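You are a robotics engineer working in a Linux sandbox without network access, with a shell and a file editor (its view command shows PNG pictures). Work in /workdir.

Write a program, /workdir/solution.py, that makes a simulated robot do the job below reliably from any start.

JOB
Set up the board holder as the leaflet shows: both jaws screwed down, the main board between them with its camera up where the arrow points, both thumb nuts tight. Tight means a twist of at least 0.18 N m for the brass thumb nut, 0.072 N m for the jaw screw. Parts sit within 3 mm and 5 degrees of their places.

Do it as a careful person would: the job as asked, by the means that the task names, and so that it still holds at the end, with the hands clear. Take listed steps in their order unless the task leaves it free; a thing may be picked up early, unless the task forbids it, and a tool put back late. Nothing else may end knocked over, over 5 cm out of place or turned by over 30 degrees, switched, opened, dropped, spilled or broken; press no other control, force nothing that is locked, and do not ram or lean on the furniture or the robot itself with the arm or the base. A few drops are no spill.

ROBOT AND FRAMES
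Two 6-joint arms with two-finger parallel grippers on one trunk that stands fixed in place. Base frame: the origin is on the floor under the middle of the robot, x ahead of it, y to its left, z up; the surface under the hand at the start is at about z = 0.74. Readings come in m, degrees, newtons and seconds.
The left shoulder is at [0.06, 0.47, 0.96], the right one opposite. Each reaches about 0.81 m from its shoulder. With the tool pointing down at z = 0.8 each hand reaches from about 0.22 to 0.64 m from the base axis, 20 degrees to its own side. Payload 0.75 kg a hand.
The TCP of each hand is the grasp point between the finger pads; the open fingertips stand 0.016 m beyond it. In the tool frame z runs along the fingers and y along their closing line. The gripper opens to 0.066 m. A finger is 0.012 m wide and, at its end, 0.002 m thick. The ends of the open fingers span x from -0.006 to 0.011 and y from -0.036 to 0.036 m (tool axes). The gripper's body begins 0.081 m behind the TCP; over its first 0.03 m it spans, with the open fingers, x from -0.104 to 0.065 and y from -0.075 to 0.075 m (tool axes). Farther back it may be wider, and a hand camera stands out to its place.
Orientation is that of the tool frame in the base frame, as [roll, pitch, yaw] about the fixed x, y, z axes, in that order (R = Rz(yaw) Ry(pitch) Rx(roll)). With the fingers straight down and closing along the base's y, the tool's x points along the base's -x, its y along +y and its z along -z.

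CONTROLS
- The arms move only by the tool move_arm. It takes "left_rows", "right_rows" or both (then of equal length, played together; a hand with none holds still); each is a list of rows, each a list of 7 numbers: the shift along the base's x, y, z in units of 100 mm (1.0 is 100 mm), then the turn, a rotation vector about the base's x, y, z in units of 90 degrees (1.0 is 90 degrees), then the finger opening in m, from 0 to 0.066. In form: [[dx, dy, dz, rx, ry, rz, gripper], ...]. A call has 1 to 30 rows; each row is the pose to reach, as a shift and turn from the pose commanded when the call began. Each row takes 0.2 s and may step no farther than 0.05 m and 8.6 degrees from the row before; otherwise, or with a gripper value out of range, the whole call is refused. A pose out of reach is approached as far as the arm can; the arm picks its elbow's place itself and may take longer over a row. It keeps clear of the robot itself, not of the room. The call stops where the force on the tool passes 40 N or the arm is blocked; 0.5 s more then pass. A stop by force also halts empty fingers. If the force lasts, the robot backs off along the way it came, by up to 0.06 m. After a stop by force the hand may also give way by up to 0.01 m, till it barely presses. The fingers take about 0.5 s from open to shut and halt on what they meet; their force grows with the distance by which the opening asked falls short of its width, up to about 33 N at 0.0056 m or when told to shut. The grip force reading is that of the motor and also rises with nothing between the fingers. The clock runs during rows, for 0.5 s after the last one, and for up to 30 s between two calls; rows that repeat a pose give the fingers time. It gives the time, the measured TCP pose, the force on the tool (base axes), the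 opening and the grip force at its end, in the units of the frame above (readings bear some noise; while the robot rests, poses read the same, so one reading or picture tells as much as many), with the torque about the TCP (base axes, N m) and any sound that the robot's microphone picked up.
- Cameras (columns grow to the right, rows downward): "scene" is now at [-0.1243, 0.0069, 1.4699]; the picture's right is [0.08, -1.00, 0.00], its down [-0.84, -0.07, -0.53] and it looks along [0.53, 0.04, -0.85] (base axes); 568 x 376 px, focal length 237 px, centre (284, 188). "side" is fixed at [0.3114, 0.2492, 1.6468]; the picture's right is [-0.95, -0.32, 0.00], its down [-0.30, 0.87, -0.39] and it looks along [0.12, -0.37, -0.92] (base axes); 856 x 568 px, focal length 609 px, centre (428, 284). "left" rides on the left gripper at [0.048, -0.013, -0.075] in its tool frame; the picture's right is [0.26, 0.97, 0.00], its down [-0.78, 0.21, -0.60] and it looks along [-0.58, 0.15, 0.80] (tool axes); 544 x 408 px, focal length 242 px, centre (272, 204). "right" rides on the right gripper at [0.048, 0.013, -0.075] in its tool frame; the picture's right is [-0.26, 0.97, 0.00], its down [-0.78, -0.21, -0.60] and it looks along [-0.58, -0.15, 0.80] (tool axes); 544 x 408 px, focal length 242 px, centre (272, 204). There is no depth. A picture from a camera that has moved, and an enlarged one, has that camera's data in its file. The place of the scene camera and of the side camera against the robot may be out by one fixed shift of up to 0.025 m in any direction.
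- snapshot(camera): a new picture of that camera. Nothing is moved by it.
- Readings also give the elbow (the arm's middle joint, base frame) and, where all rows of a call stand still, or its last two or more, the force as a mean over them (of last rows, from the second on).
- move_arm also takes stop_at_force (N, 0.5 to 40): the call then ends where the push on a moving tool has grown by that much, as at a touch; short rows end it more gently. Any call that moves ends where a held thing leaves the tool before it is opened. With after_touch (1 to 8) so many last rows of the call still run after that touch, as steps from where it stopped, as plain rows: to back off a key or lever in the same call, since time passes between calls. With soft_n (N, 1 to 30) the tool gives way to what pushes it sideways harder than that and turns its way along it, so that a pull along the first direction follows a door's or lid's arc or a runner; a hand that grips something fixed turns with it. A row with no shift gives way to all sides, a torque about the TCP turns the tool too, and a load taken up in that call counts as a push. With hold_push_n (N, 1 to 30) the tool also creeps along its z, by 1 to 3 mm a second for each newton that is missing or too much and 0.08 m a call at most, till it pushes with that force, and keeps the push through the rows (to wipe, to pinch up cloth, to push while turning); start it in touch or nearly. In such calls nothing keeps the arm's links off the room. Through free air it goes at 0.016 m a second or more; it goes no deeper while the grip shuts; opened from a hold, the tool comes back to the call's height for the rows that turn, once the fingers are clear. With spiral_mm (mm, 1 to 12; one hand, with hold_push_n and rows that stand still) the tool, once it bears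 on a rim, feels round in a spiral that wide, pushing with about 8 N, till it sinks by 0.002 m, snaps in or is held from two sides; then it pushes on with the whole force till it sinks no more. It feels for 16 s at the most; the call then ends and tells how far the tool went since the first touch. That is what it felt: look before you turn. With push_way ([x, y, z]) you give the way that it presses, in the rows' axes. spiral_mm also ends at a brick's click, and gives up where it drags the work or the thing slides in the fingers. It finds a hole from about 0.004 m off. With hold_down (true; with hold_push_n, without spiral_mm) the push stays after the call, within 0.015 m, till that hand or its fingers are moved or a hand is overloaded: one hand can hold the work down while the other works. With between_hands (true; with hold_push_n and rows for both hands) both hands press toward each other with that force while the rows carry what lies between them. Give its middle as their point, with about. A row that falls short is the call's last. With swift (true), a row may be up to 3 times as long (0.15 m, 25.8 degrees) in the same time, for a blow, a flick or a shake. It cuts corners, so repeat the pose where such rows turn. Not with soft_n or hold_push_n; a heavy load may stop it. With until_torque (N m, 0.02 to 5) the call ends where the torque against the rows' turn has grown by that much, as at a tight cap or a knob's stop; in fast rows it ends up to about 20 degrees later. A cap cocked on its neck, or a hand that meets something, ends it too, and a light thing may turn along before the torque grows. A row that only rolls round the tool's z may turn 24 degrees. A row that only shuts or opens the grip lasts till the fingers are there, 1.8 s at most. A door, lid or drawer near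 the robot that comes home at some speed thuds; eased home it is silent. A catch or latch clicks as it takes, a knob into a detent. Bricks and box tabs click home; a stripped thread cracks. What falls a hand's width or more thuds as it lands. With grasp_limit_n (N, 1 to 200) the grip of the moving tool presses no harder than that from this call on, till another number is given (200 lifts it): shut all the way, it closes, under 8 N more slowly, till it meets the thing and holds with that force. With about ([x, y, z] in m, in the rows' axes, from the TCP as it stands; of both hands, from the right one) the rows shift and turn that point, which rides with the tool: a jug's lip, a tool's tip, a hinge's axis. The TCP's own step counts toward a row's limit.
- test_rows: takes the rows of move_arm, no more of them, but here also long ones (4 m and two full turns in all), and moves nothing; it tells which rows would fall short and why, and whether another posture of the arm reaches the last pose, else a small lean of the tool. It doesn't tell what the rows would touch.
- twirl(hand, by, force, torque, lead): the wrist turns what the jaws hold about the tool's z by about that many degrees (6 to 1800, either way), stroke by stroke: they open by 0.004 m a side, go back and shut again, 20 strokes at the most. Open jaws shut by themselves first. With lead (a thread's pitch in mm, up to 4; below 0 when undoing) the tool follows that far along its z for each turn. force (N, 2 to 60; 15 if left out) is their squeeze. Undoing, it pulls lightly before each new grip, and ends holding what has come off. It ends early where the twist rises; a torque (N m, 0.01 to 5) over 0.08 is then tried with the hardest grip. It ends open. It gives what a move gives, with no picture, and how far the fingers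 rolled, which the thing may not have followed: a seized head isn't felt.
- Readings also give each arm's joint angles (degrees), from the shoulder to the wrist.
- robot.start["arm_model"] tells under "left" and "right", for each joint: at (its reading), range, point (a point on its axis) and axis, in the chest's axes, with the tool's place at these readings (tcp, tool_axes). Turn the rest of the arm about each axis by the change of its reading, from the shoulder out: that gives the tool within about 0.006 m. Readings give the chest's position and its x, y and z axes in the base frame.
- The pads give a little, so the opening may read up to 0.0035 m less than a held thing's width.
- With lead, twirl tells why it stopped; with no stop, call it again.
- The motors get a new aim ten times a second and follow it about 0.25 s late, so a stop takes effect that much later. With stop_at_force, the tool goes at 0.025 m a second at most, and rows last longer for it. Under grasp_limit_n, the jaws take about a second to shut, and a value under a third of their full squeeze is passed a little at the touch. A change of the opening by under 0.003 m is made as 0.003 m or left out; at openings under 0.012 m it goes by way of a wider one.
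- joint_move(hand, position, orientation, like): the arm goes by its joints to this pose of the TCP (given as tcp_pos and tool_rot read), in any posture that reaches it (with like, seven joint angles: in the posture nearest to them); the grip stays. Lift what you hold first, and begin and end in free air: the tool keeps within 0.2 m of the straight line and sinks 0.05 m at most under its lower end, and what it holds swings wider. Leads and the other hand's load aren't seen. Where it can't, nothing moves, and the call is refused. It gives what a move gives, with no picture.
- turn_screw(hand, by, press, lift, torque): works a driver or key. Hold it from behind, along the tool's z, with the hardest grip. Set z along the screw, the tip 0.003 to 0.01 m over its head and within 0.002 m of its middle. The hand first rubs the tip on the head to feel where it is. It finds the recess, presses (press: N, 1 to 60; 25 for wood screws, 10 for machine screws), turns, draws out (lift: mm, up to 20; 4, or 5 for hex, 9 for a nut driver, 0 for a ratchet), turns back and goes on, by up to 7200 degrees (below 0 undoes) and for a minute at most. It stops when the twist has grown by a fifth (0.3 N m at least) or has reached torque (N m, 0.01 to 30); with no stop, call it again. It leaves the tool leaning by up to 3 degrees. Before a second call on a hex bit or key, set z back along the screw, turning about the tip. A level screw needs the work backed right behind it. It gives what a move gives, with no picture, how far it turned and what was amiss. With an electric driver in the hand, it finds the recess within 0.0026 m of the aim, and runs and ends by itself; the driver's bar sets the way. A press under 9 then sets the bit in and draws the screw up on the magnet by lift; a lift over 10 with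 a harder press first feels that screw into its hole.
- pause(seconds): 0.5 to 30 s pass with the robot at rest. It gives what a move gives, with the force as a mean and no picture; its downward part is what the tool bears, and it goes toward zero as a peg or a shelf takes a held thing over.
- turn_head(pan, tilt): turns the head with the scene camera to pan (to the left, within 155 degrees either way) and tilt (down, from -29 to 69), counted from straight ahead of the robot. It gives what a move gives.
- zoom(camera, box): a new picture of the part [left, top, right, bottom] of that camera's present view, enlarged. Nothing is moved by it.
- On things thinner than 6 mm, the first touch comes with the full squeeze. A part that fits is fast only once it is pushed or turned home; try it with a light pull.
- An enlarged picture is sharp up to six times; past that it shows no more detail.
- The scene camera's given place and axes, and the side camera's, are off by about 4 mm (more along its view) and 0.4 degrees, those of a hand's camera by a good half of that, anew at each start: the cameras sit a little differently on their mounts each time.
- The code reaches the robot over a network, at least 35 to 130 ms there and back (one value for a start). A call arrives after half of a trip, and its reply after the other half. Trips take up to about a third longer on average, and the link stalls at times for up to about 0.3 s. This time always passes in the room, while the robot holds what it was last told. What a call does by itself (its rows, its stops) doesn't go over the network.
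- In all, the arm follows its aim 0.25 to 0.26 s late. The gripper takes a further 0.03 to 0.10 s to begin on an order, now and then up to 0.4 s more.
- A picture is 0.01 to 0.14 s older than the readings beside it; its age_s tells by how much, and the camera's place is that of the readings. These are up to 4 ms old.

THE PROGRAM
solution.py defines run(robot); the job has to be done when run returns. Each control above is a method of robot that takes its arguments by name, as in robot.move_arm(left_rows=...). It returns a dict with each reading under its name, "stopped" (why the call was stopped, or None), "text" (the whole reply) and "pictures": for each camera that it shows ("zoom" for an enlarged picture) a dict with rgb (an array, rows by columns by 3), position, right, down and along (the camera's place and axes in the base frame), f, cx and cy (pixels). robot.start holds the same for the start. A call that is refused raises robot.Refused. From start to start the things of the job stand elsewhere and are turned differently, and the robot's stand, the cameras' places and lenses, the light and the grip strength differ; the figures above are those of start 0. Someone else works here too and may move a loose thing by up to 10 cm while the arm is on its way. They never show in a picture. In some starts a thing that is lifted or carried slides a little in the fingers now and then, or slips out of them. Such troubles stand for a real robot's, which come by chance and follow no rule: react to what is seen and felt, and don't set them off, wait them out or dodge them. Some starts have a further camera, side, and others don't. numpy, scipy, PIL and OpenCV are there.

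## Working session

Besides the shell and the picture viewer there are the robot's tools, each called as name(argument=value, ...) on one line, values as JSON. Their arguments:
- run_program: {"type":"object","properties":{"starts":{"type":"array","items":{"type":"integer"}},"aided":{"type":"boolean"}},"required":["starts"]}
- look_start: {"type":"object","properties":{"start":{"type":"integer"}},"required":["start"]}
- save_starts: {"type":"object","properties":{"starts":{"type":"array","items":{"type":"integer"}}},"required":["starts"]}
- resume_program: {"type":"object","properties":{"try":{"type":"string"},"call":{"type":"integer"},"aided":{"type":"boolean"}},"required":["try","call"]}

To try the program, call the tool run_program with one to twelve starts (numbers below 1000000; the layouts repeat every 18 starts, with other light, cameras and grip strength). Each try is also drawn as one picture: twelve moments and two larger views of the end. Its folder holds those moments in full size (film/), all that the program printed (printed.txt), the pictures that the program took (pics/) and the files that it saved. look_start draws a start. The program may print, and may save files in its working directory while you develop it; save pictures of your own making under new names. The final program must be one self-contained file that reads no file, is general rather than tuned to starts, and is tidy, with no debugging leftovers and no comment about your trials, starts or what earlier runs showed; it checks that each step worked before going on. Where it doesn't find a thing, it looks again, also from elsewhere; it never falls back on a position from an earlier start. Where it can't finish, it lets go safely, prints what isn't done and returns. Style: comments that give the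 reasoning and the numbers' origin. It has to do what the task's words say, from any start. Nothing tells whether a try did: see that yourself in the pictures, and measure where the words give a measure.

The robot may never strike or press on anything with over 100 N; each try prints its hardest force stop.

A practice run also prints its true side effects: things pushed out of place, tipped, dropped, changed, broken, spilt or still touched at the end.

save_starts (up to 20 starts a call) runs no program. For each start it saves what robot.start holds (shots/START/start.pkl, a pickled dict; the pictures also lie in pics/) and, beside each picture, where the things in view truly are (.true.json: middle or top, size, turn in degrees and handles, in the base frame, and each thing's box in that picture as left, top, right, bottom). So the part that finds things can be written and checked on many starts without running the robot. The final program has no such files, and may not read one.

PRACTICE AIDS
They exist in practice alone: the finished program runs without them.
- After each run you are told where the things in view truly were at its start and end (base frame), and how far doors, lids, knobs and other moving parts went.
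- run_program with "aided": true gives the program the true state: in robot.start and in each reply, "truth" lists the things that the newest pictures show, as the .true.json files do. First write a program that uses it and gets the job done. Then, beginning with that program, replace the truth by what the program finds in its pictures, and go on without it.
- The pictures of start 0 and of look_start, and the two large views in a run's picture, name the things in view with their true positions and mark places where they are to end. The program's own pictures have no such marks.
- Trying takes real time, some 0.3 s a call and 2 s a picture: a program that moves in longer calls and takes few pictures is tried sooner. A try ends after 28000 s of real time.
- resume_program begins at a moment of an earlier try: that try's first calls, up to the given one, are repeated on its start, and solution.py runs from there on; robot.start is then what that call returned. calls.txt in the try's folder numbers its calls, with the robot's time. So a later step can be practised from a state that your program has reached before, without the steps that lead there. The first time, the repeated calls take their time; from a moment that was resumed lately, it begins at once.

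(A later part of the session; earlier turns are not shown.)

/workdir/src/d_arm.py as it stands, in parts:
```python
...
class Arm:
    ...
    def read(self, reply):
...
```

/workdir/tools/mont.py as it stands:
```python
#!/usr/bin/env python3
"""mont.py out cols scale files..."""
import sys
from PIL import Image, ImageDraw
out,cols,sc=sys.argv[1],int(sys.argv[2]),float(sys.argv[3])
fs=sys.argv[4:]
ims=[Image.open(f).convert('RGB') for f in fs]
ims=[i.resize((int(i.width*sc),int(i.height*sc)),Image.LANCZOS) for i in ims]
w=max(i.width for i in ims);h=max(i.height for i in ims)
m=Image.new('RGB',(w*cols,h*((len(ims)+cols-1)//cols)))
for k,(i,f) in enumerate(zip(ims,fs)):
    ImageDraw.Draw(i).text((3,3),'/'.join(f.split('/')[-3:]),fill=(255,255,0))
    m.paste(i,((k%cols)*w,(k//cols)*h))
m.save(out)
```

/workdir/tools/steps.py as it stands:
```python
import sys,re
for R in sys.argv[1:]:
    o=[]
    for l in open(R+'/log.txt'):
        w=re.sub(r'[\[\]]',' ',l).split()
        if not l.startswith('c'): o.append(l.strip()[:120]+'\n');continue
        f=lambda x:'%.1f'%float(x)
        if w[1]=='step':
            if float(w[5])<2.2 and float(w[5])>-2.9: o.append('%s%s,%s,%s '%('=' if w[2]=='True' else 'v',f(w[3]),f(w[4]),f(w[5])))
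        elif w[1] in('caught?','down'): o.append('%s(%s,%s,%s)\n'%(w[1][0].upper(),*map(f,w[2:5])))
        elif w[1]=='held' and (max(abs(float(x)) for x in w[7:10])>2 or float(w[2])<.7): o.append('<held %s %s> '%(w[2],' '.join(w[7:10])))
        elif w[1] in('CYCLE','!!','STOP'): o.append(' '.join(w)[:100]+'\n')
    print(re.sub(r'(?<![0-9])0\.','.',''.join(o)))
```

```bash
cd /workdir && awk '/^c(11[0-9][0-9]|12[0-9][0-9]) /' runs/111_start104/log.txt | grep -v " step " | cut -c1-150 | sed -n 14,64p; rm -f /tmp/a.png; python tools/mont.py /tmp/a.png 4 0.55 runs/111_start104/d0{57,58,59,60,61,62,63,64,65,66,70,73}.jpg
```

```text
c1165 held 0.88 60 [-0.32 -0.01 0.02 -0.05 0.84 0.29] #60
c1165 guide 1.00 [-0.09 -0.52 0.63 0.44 -0.23 0.19]
c1181 stop [-0.8 1.4 -4.3]
c1182 held 0.94 59 [-0.08 0.05 0.29 -0.27 0.35 0.14] #61
c1182 guide 1.00 [-0.25 -0.42 0.31 0.19 0.10 0.25]
c1182 caught? [-0.8 1.3 -3.6]
c1186 down [-1.0 1.0 -7.1] 12.80
c1189 == sits left screw [530.7 5.6 753.0] t=1360/1244
c1190 reg l True [-0.12 -0.20 -0.84 0.03 0.05 -0.02] (h93 l-51)
c1191 gauge 0.25 [0.1 0.4 8.0 1.2 0.5 0.0] #62
c1193 reg l True [0.23 -0.01 -0.52 -0.01 -0.01 0.07] (h93 l-51)
c1194 gauge 0.08 [0.1 0.1 -1.5 -0.5 0.4 -0.0] #63
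c1196 reg l True [-0.21 0.22 -0.41 0.01 0.03 -0.01] (h93 l-51)
c1197 gauge 0.12 [5.6 -0.1 4.5 -0.3 1.1 -0.0] #64
c1197 !! sits it isn't to be seen in its place
c1212 survey nut(462,-220,747) nut(557,-379,747) ard(380,-156,746) ock(465,133,748) rew(470,35,744)
c1212 plan 10.76 left 5.00 False
c1215 spot 0.84 [-0.50 0.70 0.00 -0.00 0.00 -0.00] #65
c1215 == pick left screw (h-59 l15) t=1385/1274
c1217 spot 0.77 [0.10 0.70 0.00 -0.00 0.00 -0.00] #66
c1231 grip [0.15 -0.25 -0.67 0.10 -0.83 -0.25] 2.60 33.10
c1233 held 0.83 5 [0.2 -0.8 -1.0 -7.1 -4.0 0.4] #67
c1235 held 0.83 5 [0.00 -0.72 -0.42 0.40 0.35 0.72] #68
c1235 == put left [300.5 -84.5 742.5] t=1401/1283
c1263 survey nut(557,-379,747) nut(462,-220,747) ard(380,-156,746) ock(465,133,748) rew(311,-91,744)
c1263 plan 4.42 right 9.00 True
c1267 spot 0.87 [4.9 -1.4 0.0 0.0 0.0 0.0] #69
c1267 == pick right screw (h155 l42) t=1432/1306
c1269 spot 0.83 [1.9 -1.7 0.0 0.0 0.0 0.0] #70
c1284 grip [-0.8 -0.7 -0.4 -0.5 0.6 -1.1] 7.50 32.90
c1286 held 0.92 33 [-4.1 1.9 -1.0 -0.0 0.0 -0.1] #71
c1286 == put right [530.7 5.6 753.0] t=1448/1314
c1290 reg r True [1.7 0.2 1.3 -0.1 -0.2 -0.1] (h-165 l-41)
c1291 held 0.97 36 [2.0 0.4 -1.2 0.4 -4.5 0.3] #72
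c1291 guide 0.22 [-0.5 -0.1 0.6 -2.3 -0.6 -1.0]
c1293 reg r True [-0.46 0.09 0.26 -0.03 0.02 0.17] (h-165 l-37)
c1294 held 1.00 36 [-0.12 0.01 0.13 0.08 0.26 -0.06] #73
c1294 guide 0.27 [-0.5 -0.1 0.4 -2.8 0.0 -1.1]
```

View /tmp/a.png

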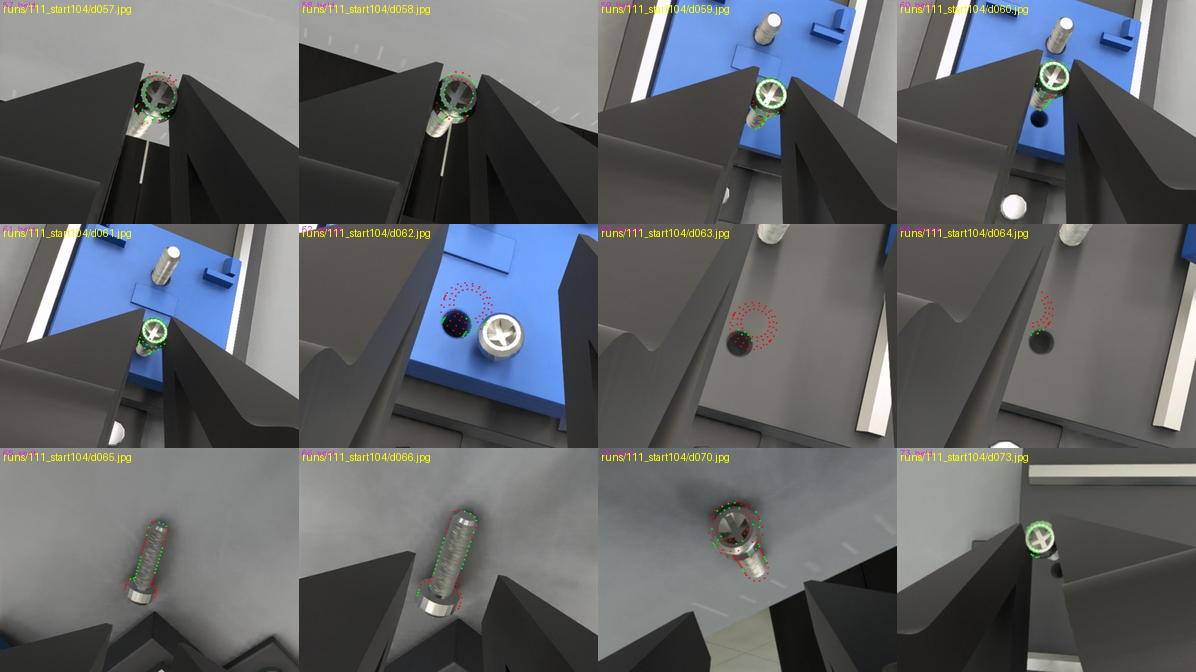

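```bash
cd /workdir && python - <<'P'
import glob,os,json,re
R='runs/111_start104'
print(open(R+'/calls.txt').read().split('\n')[1183:1200])
fs=sorted(glob.glob(R+'/pics/*.png'),key=lambda f:int(os.path.basename(f).split('_')[0]))
print([os.path.basename(f) for f in fs if 1190<int(os.path.basename(f).split('_')[0])<1330])
import numpy as np
np.set_printoptions(precision=1,suppress=True,linewidth=200)
for l in open(R+'/moves.txt'):
    m=json.loads(l)
    if 1180<=m[0]<=1200: print(m[0],m[2],m[4],'q',np.array(m[11]),'F',np.array(m[-1]))
P
```

```text
['1184 1356.7 s move_arm', '1185 1357.4 s move_arm', '1186 1358.2 s move_arm', '1187 1358.9 s move_arm', '1188 1359.7 s move_arm', '1189 1360.8 s move_arm', '1190 1360.9 s snapshot', '1191 1361.0 s zoom', '1192 1362.1 s move_arm', '1193 1362.2 s snapshot', '1194 1362.2 s zoom', '1195 1363.3 s move_arm', '1196 1363.4 s snapshot', '1197 1363.5 s zoom', '1198 1364.6 s move_arm', '1199 1369.3 s move_arm', '1200 1370.4 s turn_head']
['1191_zoom.png', '1192_zoom.png', '1193_zoom.png', '1194_zoom.png', '1198_zoom.png', '1200_zoom.png', '1214_zoom.png', '1216_zoom.png', '1220_left.png', '1221_zoom.png', '1223_left.png', '1224_zoom.png', '1241_zoom.png', '1249_left.png', '1250_zoom.png', '1252_left.png', '1253_zoom.png', '1255_left.png', '1256_zoom.png', '1261_scene.png', '1262_zoom.png', '1263_zoom.png', '1264_zoom.png', '1265_zoom.png', '1266_zoom.png', '1267_zoom.png', '1268_zoom.png', '1269_zoom.png', '1270_zoom.png', '1271_zoom.png', '1272_zoom.png', '1275_zoom.png', '1277_zoom.png', '1293_zoom.png', '1295_zoom.png', '1312_scene.png', '1313_zoom.png', '1314_zoom.png', '1315_zoom.png', '1316_zoom.png', '1317_zoom.png', '1318_zoom.png', '1319_zoom.png', '1320_zoom.png', '1321_zoom.png', '1322_zoom.png', '1323_zoom.png', '1327_zoom.png',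 '1329_zoom.png']
1180 True 1 q [30.9 59.4 59.3 65.5 47.4 83.2] F [-1.5  1.4  3.3]
1181 True 1 q [30.9 59.5 59.5 64.9 47.3 83.7] F [-12.4   6.7   4. ]
1183 True 1 q [30.9 59.6 59.4 64.8 47.5 83.8] F [-11.4   6.2   4.3]
1184 True 1 q [30.9 59.9 59.  65.5 47.6 83.9] F [-5.3  2.8  4.1]
1185 True 1 q [30.9 59.9 59.2 65.7 47.3 83.4] F [ 2.6 -0.7  2.1]
1186 True 1 q [30.9 59.9 59.6 65.4 47.1 83.2] F [ 4.7 -2.5  0.7]
1189 False 2 q [30.9 56.4 60.9 64.2 47.9 85.5] F [14.2 -8.1 -6.8]
1192 False 1 q [30.9 54.2 61.1 62.4 48.8 88.2] F [10.3 -6.3 -6.4]
1195 False 1 q [30.9 52.3 60.4 60.9 50.  90.9] F [ 1.8 -1.5 -5.6]
1199 False 19 q [ 13.6 -19.9 123.    3.2  74.6  10.2] F [ 7.  -0.6  0.5]
```

```bash
cd /workdir && rm -f /tmp/a.png; python tools/mont.py /tmp/a.png 3 0.75 runs/111_start104/pics/{1223_left,1249_left,1252_left,1255_left,1263_zoom,1262_zoom}.png
```

```text
(no output)
```

View /tmp/a.png

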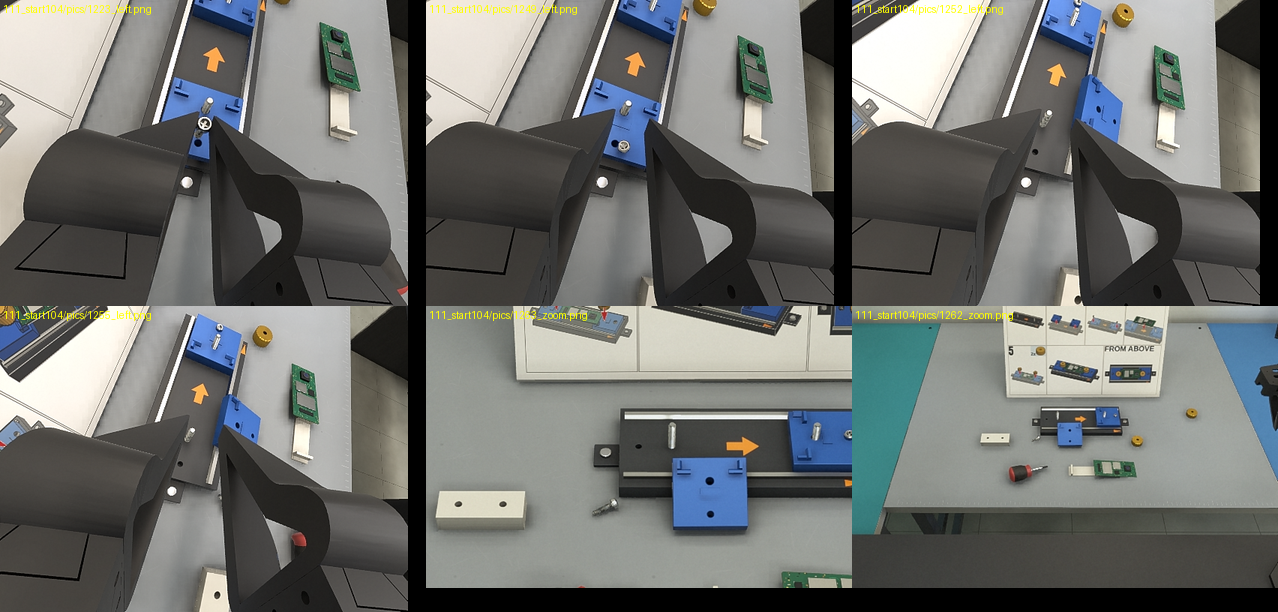

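```bash
cd /workdir; ls; wc -l src/*; cat hook.py; cat dev.py; cat build.py
```

```text
__pycache__
build.py
dev.py
final.py
hook.py
pics
resume.txt
runs
shots
solution.py
src
start0
tools
xl.py
   141 src/a_geom.py
   246 src/b_edges.py
   153 src/c_parts.py
   247 src/d_arm.py
   116 src/e_bench.py
   301 src/f_survey.py
   300 src/g_plan.py
   535 src/h_hands.py
   224 src/i_job.py
  2263 total
"""development logging and checkpoints around the source parts"""
exec(open('/workdir/dev.py').read())
import traceback
_n=[0];_log=open('log.txt','w');_t0=time.time();_calls=[0,0.0]
def _fmt(w):
    if isinstance(w,np.ndarray) and w.shape==(6,): w=w*[1,1,1,57.3,57.3,57.3]
    if isinstance(w,np.ndarray): return '['+' '.join('%.2f'%x if abs(w).max()<.9 else '%.1f'%x for x in w.ravel())+']'
    if isinstance(w,(float,np.floating)): return '%.2f'%w
    if isinstance(w,(list,tuple)): return '('+' '.join(map(_fmt,w))+')'
    return str(w)[:300]
def _note(self,*words,view=None,things=()):
    if words[0]=='survey': words=('survey',' '.join('%s(%d,%d,%d)'%(n[-3:],*p) for n,p in words[1]))
    line=' '.join(map(_fmt,words))
    if view is not None:
        _n[0]+=1;line+=' #%d'%_n[0]
        im=draw(view,[(t.shape,inv(view.camera)@p,self.hiders(view,t)) for t,p in things],text='%d %s'%(_n[0],words[0]))
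        Image.fromarray(im).save('d%03d.jpg'%_n[0],quality=88)
    _log.write('c%d %s\n'%(_calls[0],line));_log.flush()
Planner.note=_note
_call=Bench.call
def call(self,control,**a):
    r=_call(self,control,**a);_calls[0]+=1;_calls[1]=r.get('clock',_calls[1]);globals()['LAST']=r
    if r.get('stopped') and 'torque' not in r['stopped']: _note(self,'STOP',r['stopped'])
    if 'truth' in r: globals()['TRUTH']=r['truth']
    return r
Bench.call=call
_reg=Bench.register
def register(self,view,span=0):
    old=view.arm.pose;g=_reg(self,view,span);self.note('reg',view.arm.side[0],g,gap(view.arm.pose,old),HL(view.arm.pose),**({} if g else dict(view=view,things=[(self.holder,self.holder.pose)])));return g
Bench.register=register
def _save(self,name,args):
    dump('ck%d_%s.pkl'%(_calls[0],name),(self,name,args,_calls[0]),self.robot)
def _wrap(name):
    f=getattr(Job,name)
    def g(self,*a,**k):
        self.note('==',name,*[x.side if isinstance(x,Arm) else x.shape.name if isinstance(x,Thing) else x.name if isinstance(x,Shape) else HL(a[1].pose@x.pose) if isinstance(x,Grasp) else x.pose[:3,3] if isinstance(x,Seat) else x for x in a],'t=%d/%d'%(_calls[1],time.time()-_t0))
        if name in('mount','put','tighten'): _save(self,name,a)
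        try: return f(self,*a,**k)
        except Trouble as e: self.note('!!',name,e);raise
    setattr(Job,name,g)
for _m in('mount','pick','put','tighten','calibrate','sits','scan'): _wrap(_m)
_run=run
def run(robot):
    try:
        if robot.start.get('clock',1)==0: _run(robot)
        else:
            path=open('/workdir/resume.txt').read().strip()
            job,name,args,_calls[0]=undump(path,robot)
            if not hasattr(job,'upset'):
                job.upset=False;job.before=getattr(job,'before',{});job.origins=getattr(job,'origins',{});job.doubts=[];job.mishaps=[]
                for a in job.arms: a.force=a.torque=np.zeros(3)
                if job.todo and job.todo[0][0] is BOARD and not job.origins: job.todo=STEPS[4:]
            if os.path.exists('/workdir/steps.txt'): job.todo=[s for s in job.todo if s[0].name in open('/workdir/steps.txt').read()]
            if os.path.exists('/workdir/probe.py'):
                exec(open('/workdir/probe.py').read(),globals());probe(job,*args)
            else:
                if name=='tighten': job.tighten(*args);job.todo.pop(0)
                job.finish()
    except BaseException: s=traceback.format_exc();_log.write(s);print(s[-350:])
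    _log.write('end t=%d/%d\n'%(_calls[1],time.time()-_t0));_log.flush()
_drive=Arm.drive;_moves=open('moves.txt','w')
def drive(self,angles,grips=None,pressing=False,**o):
    q0,g0,l0=self.q,self.goal,self.lag
    r=_drive(self,angles,grips,pressing,**o)
    _moves.write(json.dumps([_calls[0],self.side,bool(pressing),bool(r['stopped']),len(angles),bool(self.held)]+[np.round(deg(v),3).tolist() for v in(q0,g0,l0,self.goal,self.lag,self.q,self.play(self.q))]+[self.twist,self.torque.tolist(),self.force.tolist()])+'\n');_moves.flush()
    return r
Arm.drive=drive
def probe_truth():
    return ' '.join('%s' %t['yaw'] for t in globals().get('TRUTH',[]) if 'screw' in t['name'] and 'driver' not in t['name'])
if os.path.exists('/workdir/steps.py'): exec(open('/workdir/steps.py').read())
"""loads the source parts for offline work"""
import glob,pickle,sys,os,time,json
for _f in sorted(glob.glob('/workdir/src/[a-y]_*.py')): exec(compile(open(_f).read(),_f,'exec'))
from PIL import Image
np.set_printoptions(precision=2,suppress=True,linewidth=200)
def draw(view,items,sc=1,crop=None,text=''):
    im=cv2.resize(np.clip(view.rgb,0,255).astype(np.uint8),None,fx=sc,fy=sc,interpolation=cv2.INTER_CUBIC)
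    for it in items:
        shape,pose=it[:2];others=it[2] if len(it)>2 else ()
        gr=max(1,shape.rough*view.f/norm(pose[:3,3]));fd=find_edges(view,shape,pose,round(2*gr),others)
        if fd is None: continue
        off=misfit(view,pose,fd)[0]
        for u,o in zip(view.pixel(carry(pose,fd[0][:,:3])),off):
            cv2.circle(im,tuple(((u*sc-.5)*16).astype(int)),14,(0,255,0) if abs(o)<gr else (255,0,0),-1,cv2.LINE_AA,4)
    if crop is not None: im=im[int(crop[1]*sc):int(crop[3]*sc),int(crop[0]*sc):int(crop[2]*sc)].copy()
    cv2.putText(im,text,(4,14),0,.5,(255,0,255),1)
    return im
def sheet(ims,cols,out='/tmp/a.png'):
    h=max(i.shape[0] for i in ims);w=max(i.shape[1] for i in ims)
    M=np.zeros((h*((len(ims)+cols-1)//cols),w*cols,3),np.uint8)
    for k,i in enumerate(ims): M[k//cols*h:k//cols*h+i.shape[0],k%cols*w:k%cols*w+i.shape[1]]=i
    Image.fromarray(M).save(out)
def loadpic(path):
    p=json.load(open(path[:-4]+'.json'));p={k:np.array(v) if isinstance(v,list) else v for k,v in p.items()}
    p['rgb']=np.array(Image.open(path).convert('RGB'));return p
def rectify(view,pose,xs,ys,z,res):
    X,Y=np.meshgrid(np.arange(xs[0],xs[1],1/res),np.arange(ys[1],ys[0],-1/res))
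    return np.clip(view.colour(view.pixel(carry(pose,np.stack([X,Y,X*0+z],-1)))),0,255).astype(np.uint8)
LAY={0:(486,-28),1:(387,-78),2:(387,-78),9:(387,-78),3:(536,25),5:(536,25),17:(536,25),4:(537,-127),6:(436,22),7:(536,-78),14:(536,-78),8:(437,-78),10:(437,-28),11:(586,-78),15:(586,-78),12:(486,-77),13:(536,-28),16:(486,73)}
def P6(T): return np.r_[T[:3,3],deg(yaw_of(T)),deg(tilt_of(T))].round(1)
def G6(A,B): return (gap(A,B)*[1,1,1,57.3,57.3,57.3]).round(2)
def tip_at(p,heading,lean):
    R=posture(heading,lean);return frame(R,np.asarray(p)-R@TIP)
def txt(r): return [l for l in r['text'].split('\n') if not l.startswith(('left','right','clock','chest','head'))]
def HL(T):
    y=T[:3,1];h=np.arctan2(-y[0],y[1]);return '(h%d l%d)'%(deg(h),deg(np.arctan2(T[:3,2]@[np.cos(h),np.sin(h),0],-T[2,2])))
def dump(path,obj,robot):
    names={id(v):k for k,v in globals().items() if isinstance(v,(Shape,type)) and getattr(v,'__module__','')==Shape.__module__}
    names[id(robot)]='robot'
    class P(pickle.Pickler):
        def persistent_id(s,o): return ('view',0,o.f,o.c,o.told,o.size) if isinstance(o,View) else names.get(id(o))
    with open(path,'wb') as f: P(f).dump(obj)
def undump(path,robot=None):
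    class U(pickle.Unpickler):
        def persistent_load(s,n):
            if isinstance(n,tuple):
                v=View.__new__(View);v.f,v.c,v.told,v.size=n[2:];v.arm=None;v.blockers=[];v.rgb=None;return v
            return robot if n=='robot' else globals()[n]
    return U(open(path,'rb')).load()
"""concatenates src into one file without the logging calls"""
import glob,re,sys
s=''.join(open(f).read().strip('\n')+'\n\n\n' for f in sorted(glob.glob('/workdir/src/[a-y]_*.py'))).rstrip('\n')+'\n'
s=s.replace('''
    def note(self, *words, **more):
        pass
''','')
s=''.join(l for l in s.splitlines(True) if not re.match(r'\s*(self\.|hands\.|self\.hands\.)note\(',l) and not l.rstrip().endswith('#dbg'))
assert 'note(' not in s
compile(s,'solution','exec');open(sys.argv[1] if len(sys.argv)>1 else '/workdir/final.py','w').write(s);print(len(s.splitlines()),'lines')
```

```bash
cd /workdir; cat src/i_job.py
```

```text
# ----------------------------------------------------------------------------------------------
# The job, in the leaflet's order
# ----------------------------------------------------------------------------------------------

# Each step is a part and the end of the holder that it goes to: 1 where the arrow points, or -1.
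# The driver goes to each screw and then back to where it lay.
STEPS = [(JAW, -1), (JAW, 1), (SCREW, 1), (SCREW, -1), (DRIVER, -1), (DRIVER, 1), (DRIVER, 0),
         (BOARD, 0), (NUT, -1), (NUT, 1)]
GAZES = [(0, 52), (-14, 46), (14, 58), (0, 40)]   # the head's pan and tilt, in degrees


class Job(Hands):
    def __init__(self, robot):
        super().__init__(robot)
        self.todo, self.upset = list(STEPS), False

    def look_round(self, shape):
        """The loose parts of a shape. It looks with the head first, then with each hand's camera."""
        def found():
            return [thing for thing in self.loose if thing.shape is shape and self.trusted(thing)]

        for arm in self.arms:
            self.park(arm)
        for gaze in GAZES:
            chart = self.overview(*gaze)
            if self.holder is None and self.find_holder(chart):
                chart = self.overview(*gaze)
            if self.holder and (self.leaflet or self.find_leaflet(chart)):
                for jaw in self.fitted[:2] if shape is SCREW and SCREW in self.before else ():
                    self.peek(jaw)
                self.survey(chart, shape)
                if shape in self.before:
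                    self.search(chart, shape, fallen=True)
                self.note("survey", [(thing.shape.name, thing.middle.round()) for thing in self.loose])
                if found():
                    return found()
        if not self.leaflet:
            raise Trouble("the holder and its leaflet aren't in view")
        for arm in self.arms:   # the head can't see behind the holder, nor close to the trunk
            self.ready(arm)
            for point in ([self.holder.pose[:3, 3] + (0, arm.sign * y, 0) for y in (200, 0, -130)]
                          + [np.array([TRUNK[0] + 60, arm.sign * y, TABLE]) for y in (60, 230)]):
                self.scan(arm, shape, point)
                if found():
                    return found()
        self.doubts = []
        raise Trouble("no loose %s is to be had" % shape.name)

    def peek(self, jaw):
        """Looks whether a screw stands in a jaw's hole: one that slips out right over it drops back in."""
        def blue(*circle):
            return np.median(tints(view.colour(view.pixel(carry(seen.pose, ring(*circle)))[None]))[..., BLUE])

        hole = self.hole(jaw).pose
        if any(thing.base is jaw for thing in self.fitted):
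            return
        view = self.picture(None, hole[:3, 3], 150)
        seen = self.match(view, jaw, (4, 4, 1), (*LEVEL, 0.02))
        if seen.good and blue(HOLE_X - JAW_X, 0, SHANK + HEAD - 1, 2) > 0.5 * blue(5, 0, JAW_HIGH, 8):
            self.loose = [thing for thing in self.loose if thing.base is not jaw]   # no head hides the jaw's top
        elif seen.good and not self.screw_in(jaw):
            screw, there = Thing(SCREW, hole, jaw), seen.place @ inv(jaw.pose) @ hole
            if self.recognise(view, screw, [lifted(there, z) for z in (0, 2, 4)], (0.6, 0.6, 1.0), 0.02).share > 0.6:
                self.loose.append(screw)

    def scan(self, arm, shape, point):
        """Searches the mat round a point with a hand's camera."""
        poses = self.outlooks(arm, point, 230, rad([0, 40, -40, 80, -80]))
        if poses:
            self.travel(arm, poses[0], OPEN)
            chart = Chart(self.picture(arm))
            for thing in self.things:
                chart.cover(thing, 1)
            for kind in (BLOCK, SCREW) if shape is SCREW else (shape,):
                self.search(chart, kind)
            if shape is not SCREW:
                self.search(chart, shape, fallen=True)

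    def seat(self, shape, end):
        H = self.holder.pose
        if shape is JAW:
            return Seat(JAW, H @ flat(end * JAW_X, 0, PLATE, np.pi * (end < 0)), self.holder,
                        STUD_TOP - PLATE, (STUD_X - JAW_X, 0, 0))
        if shape is SCREW:
            return self.hole(max(self.fitted[:2], key=lambda jaw: end * (inv(H) @ jaw.pose)[0, 3]))
        if shape is DRIVER and end:
            screw = max(self.fitted[2:4], key=lambda screw: end * (inv(H) @ screw.pose)[0, 3])
            return Seat(DRIVER, shift(*screw.pose[:2, 3], TABLE + DECK + HEAD), screw)
        if shape is DRIVER:
            return Seat(DRIVER, self.origins[DRIVER])
        if shape is BOARD:
            return Seat(BOARD, H @ shift(z=DECK), self.holder, BRACKET)
        return Seat(NUT, H @ shift(end * STUD_X, 0, NUT_START), self.holder, STUD_TOP - NUT_START)

    def sits(self, arm, thing, seat):
        """Looks whether the part that was let go sits as it should. If it lies askew, it stays a
        loose part, to be taken again; if it isn't there, it has to be searched for."""
        shape = thing.shape
        due = flat(*seat.pose[:3, 3], yaw_of(thing.pose)) if shape in (SCREW, NUT) else seat.pose
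        # Sideways and upward in mm, and tilt in degrees. A jaw on a rail tilts by 3.8 degrees and a
        # board on a bracket by 2.3; the jaw's screw hole has to lie over the plate's.
        aside, high, tilt = {JAW: (1.1, 1.6, 2.2), BOARD: (2.5, 1.2, 1.9), NUT: (1.6, 3.5, 7), SCREW: (1.8, 6, 8)}[shape]
        point = (HOLE_X - JAW_X, 0, 0) if shape is JAW else (0, 0, 0)
        for again in range(3):
            if again:   # from higher up, more of the holder shows
                self.check(arm, arm.go(lifted(arm.pose, 20)))
            seen = self.gauge(arm, thing, due, 1.5 + again, 0.04)
            if seen.good:
                thing.pose, thing.base = seen.place, seat.guide
                off = carry(seen.place, point) - carry(due, point)
                if norm(off[:2]) < aside and off[2] < high and deg(tilt_of(seen.place)) < tilt:
                    thing.pose = flat(*seen.place[:2, 3], due[2, 3], yaw_of(seen.place)) if shape is JAW else due
                    return
        raise Trouble("it sits askew" if thing.base else "it isn't to be seen in its place")

    def fetch(self, things, seat):
        """Takes one of these loose parts. Tells the arm, and the seat or halt that it can take it to."""
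        shape, mounted = things[0].shape, [thing for thing in things if self.mounted(thing)]
        if mounted or shape is not SCREW:   # the one that is on the holder already, or on the seat's side
            things = [max(mounted or things, key=lambda thing: thing.pose[1, 3] * (seat.pose - self.holder.pose)[1, 3])]
        for _ in range(6):   # what a hand's camera finds may call for another plan
            thing, arm, grasp, alias, to = self.plan(things, seat)
            if arm.held:
                return arm, to
            thing.pose = aliases(shape, thing.pose)[alias]
            if not arm.calibrated:
                self.calibrate(arm)
            elif self.approach(arm, thing, grasp):
                self.before.setdefault(shape, self.chart)
                if not self.pick(arm, thing, grasp) and to.guide:
                    raise Trouble("it doesn't sit in the fingers as it should")
                return arm, to
        raise Trouble("no plan for it holds")

    def leg(self, shape, seat):
        """Takes a loose part to the seat and returns it, or only to a halt if no hand reaches both."""
        held = [arm.held for arm in self.arms if arm.held]
        things = held or self.look_round(shape)
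        if shape is DRIVER and not seat.guide and not held:   # it is back if seen within half of the task's bounds
            thing = things[0]
            if norm(thing.middle - carry(seat.pose, shape.solids[0].middle)) < 25 and (
                    thing.pose[:3, 2] @ seat.pose[:3, 2] > np.cos(rad(15))):
                return thing
        arm, to = self.fetch(things, seat)
        thing = arm.held
        if shape is DRIVER and to.guide:
            return Driving(self, arm, to).tighten()
        self.put(arm, to)
        self.let_go(arm)
        if to.guide:
            self.sits(arm, thing, to)
        if to is seat and to.guide:
            self.loose.remove(thing)
            self.fitted.append(thing)
            return thing

    def recover(self):
        """Lays down on the mat whatever a hand holds, and gets the hands clear."""
        for arm in self.arms:
            if not arm.parked:
                arm.ease()
            if arm.held:
                halts = [halt for halt in self.halts(arm.held) if not halt.guide]
                self.put(arm, min(halts, key=lambda halt: halt.cost + self.way_in(arm, halt)[0]))
                self.let_go(arm)
            elif arm.grip == 0:
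                self.let_go(arm)
            self.rise(arm)

    def persist(self, what, step, tries, vital=False):
        """Repeats a step, clearing up after each mishap, till it gives a result or keeps failing alike.
        A vital step is one that the later ones can't do without."""
        troubles, self.mishaps, self.doubts = [], [], []
        while tries and not (len(troubles) > 5 and len(set(troubles[-6:])) == 1):
            tries -= 1
            try:
                if self.upset:
                    self.recover()
                self.upset, result = False, step()
                if result:
                    return result
            except Trouble as trouble:
                self.upset = True
                troubles.append(str(trouble))
                self.mishaps += [(arm, arm.pose) for arm in self.arms if not arm.parked]
                print("The %s: %s." % (what, trouble))
        if vital:
            raise Trouble("the %s can't be done" % what)
        print("Not done: the %s." % what)

    def tighten(self, thing):
        Turning(self, thing).tighten()
        return True

    def mount(self, shape, end):
        if shape is DRIVER and not end and DRIVER not in self.origins:   # it was never taken
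            return
        what = shape.name if shape is not DRIVER else "driver's work" if end else "driver's return"
        thing = self.persist(what, lambda: self.leg(shape, self.seat(shape, end)), 14, shape is not DRIVER)
        if shape in (SCREW, NUT):
            self.persist("turning of the " + shape.name, lambda: self.tighten(thing), 3)

    def finish(self):
        try:
            if self.leaflet is None:
                self.persist("first look", lambda: self.look_round(JAW), 2, True)
            while self.todo:
                self.mount(*self.todo[0])
                self.todo.pop(0)
        except Trouble as trouble:
            print("Giving up, as %s. Not done: %s." % (trouble, ", ".join(shape.name for shape, _ in self.todo)))
        for arm in self.arms:
            self.persist("parking of the %s arm" % arm.side, lambda: self.park(arm) or True, 3)

    def work(self):
        for arm in self.arms:
            self.find_fingers(arm, arm.lens, (24, 12, 6, 3, 2))
        self.finish()


def run(robot):
    Job(robot).work()
```

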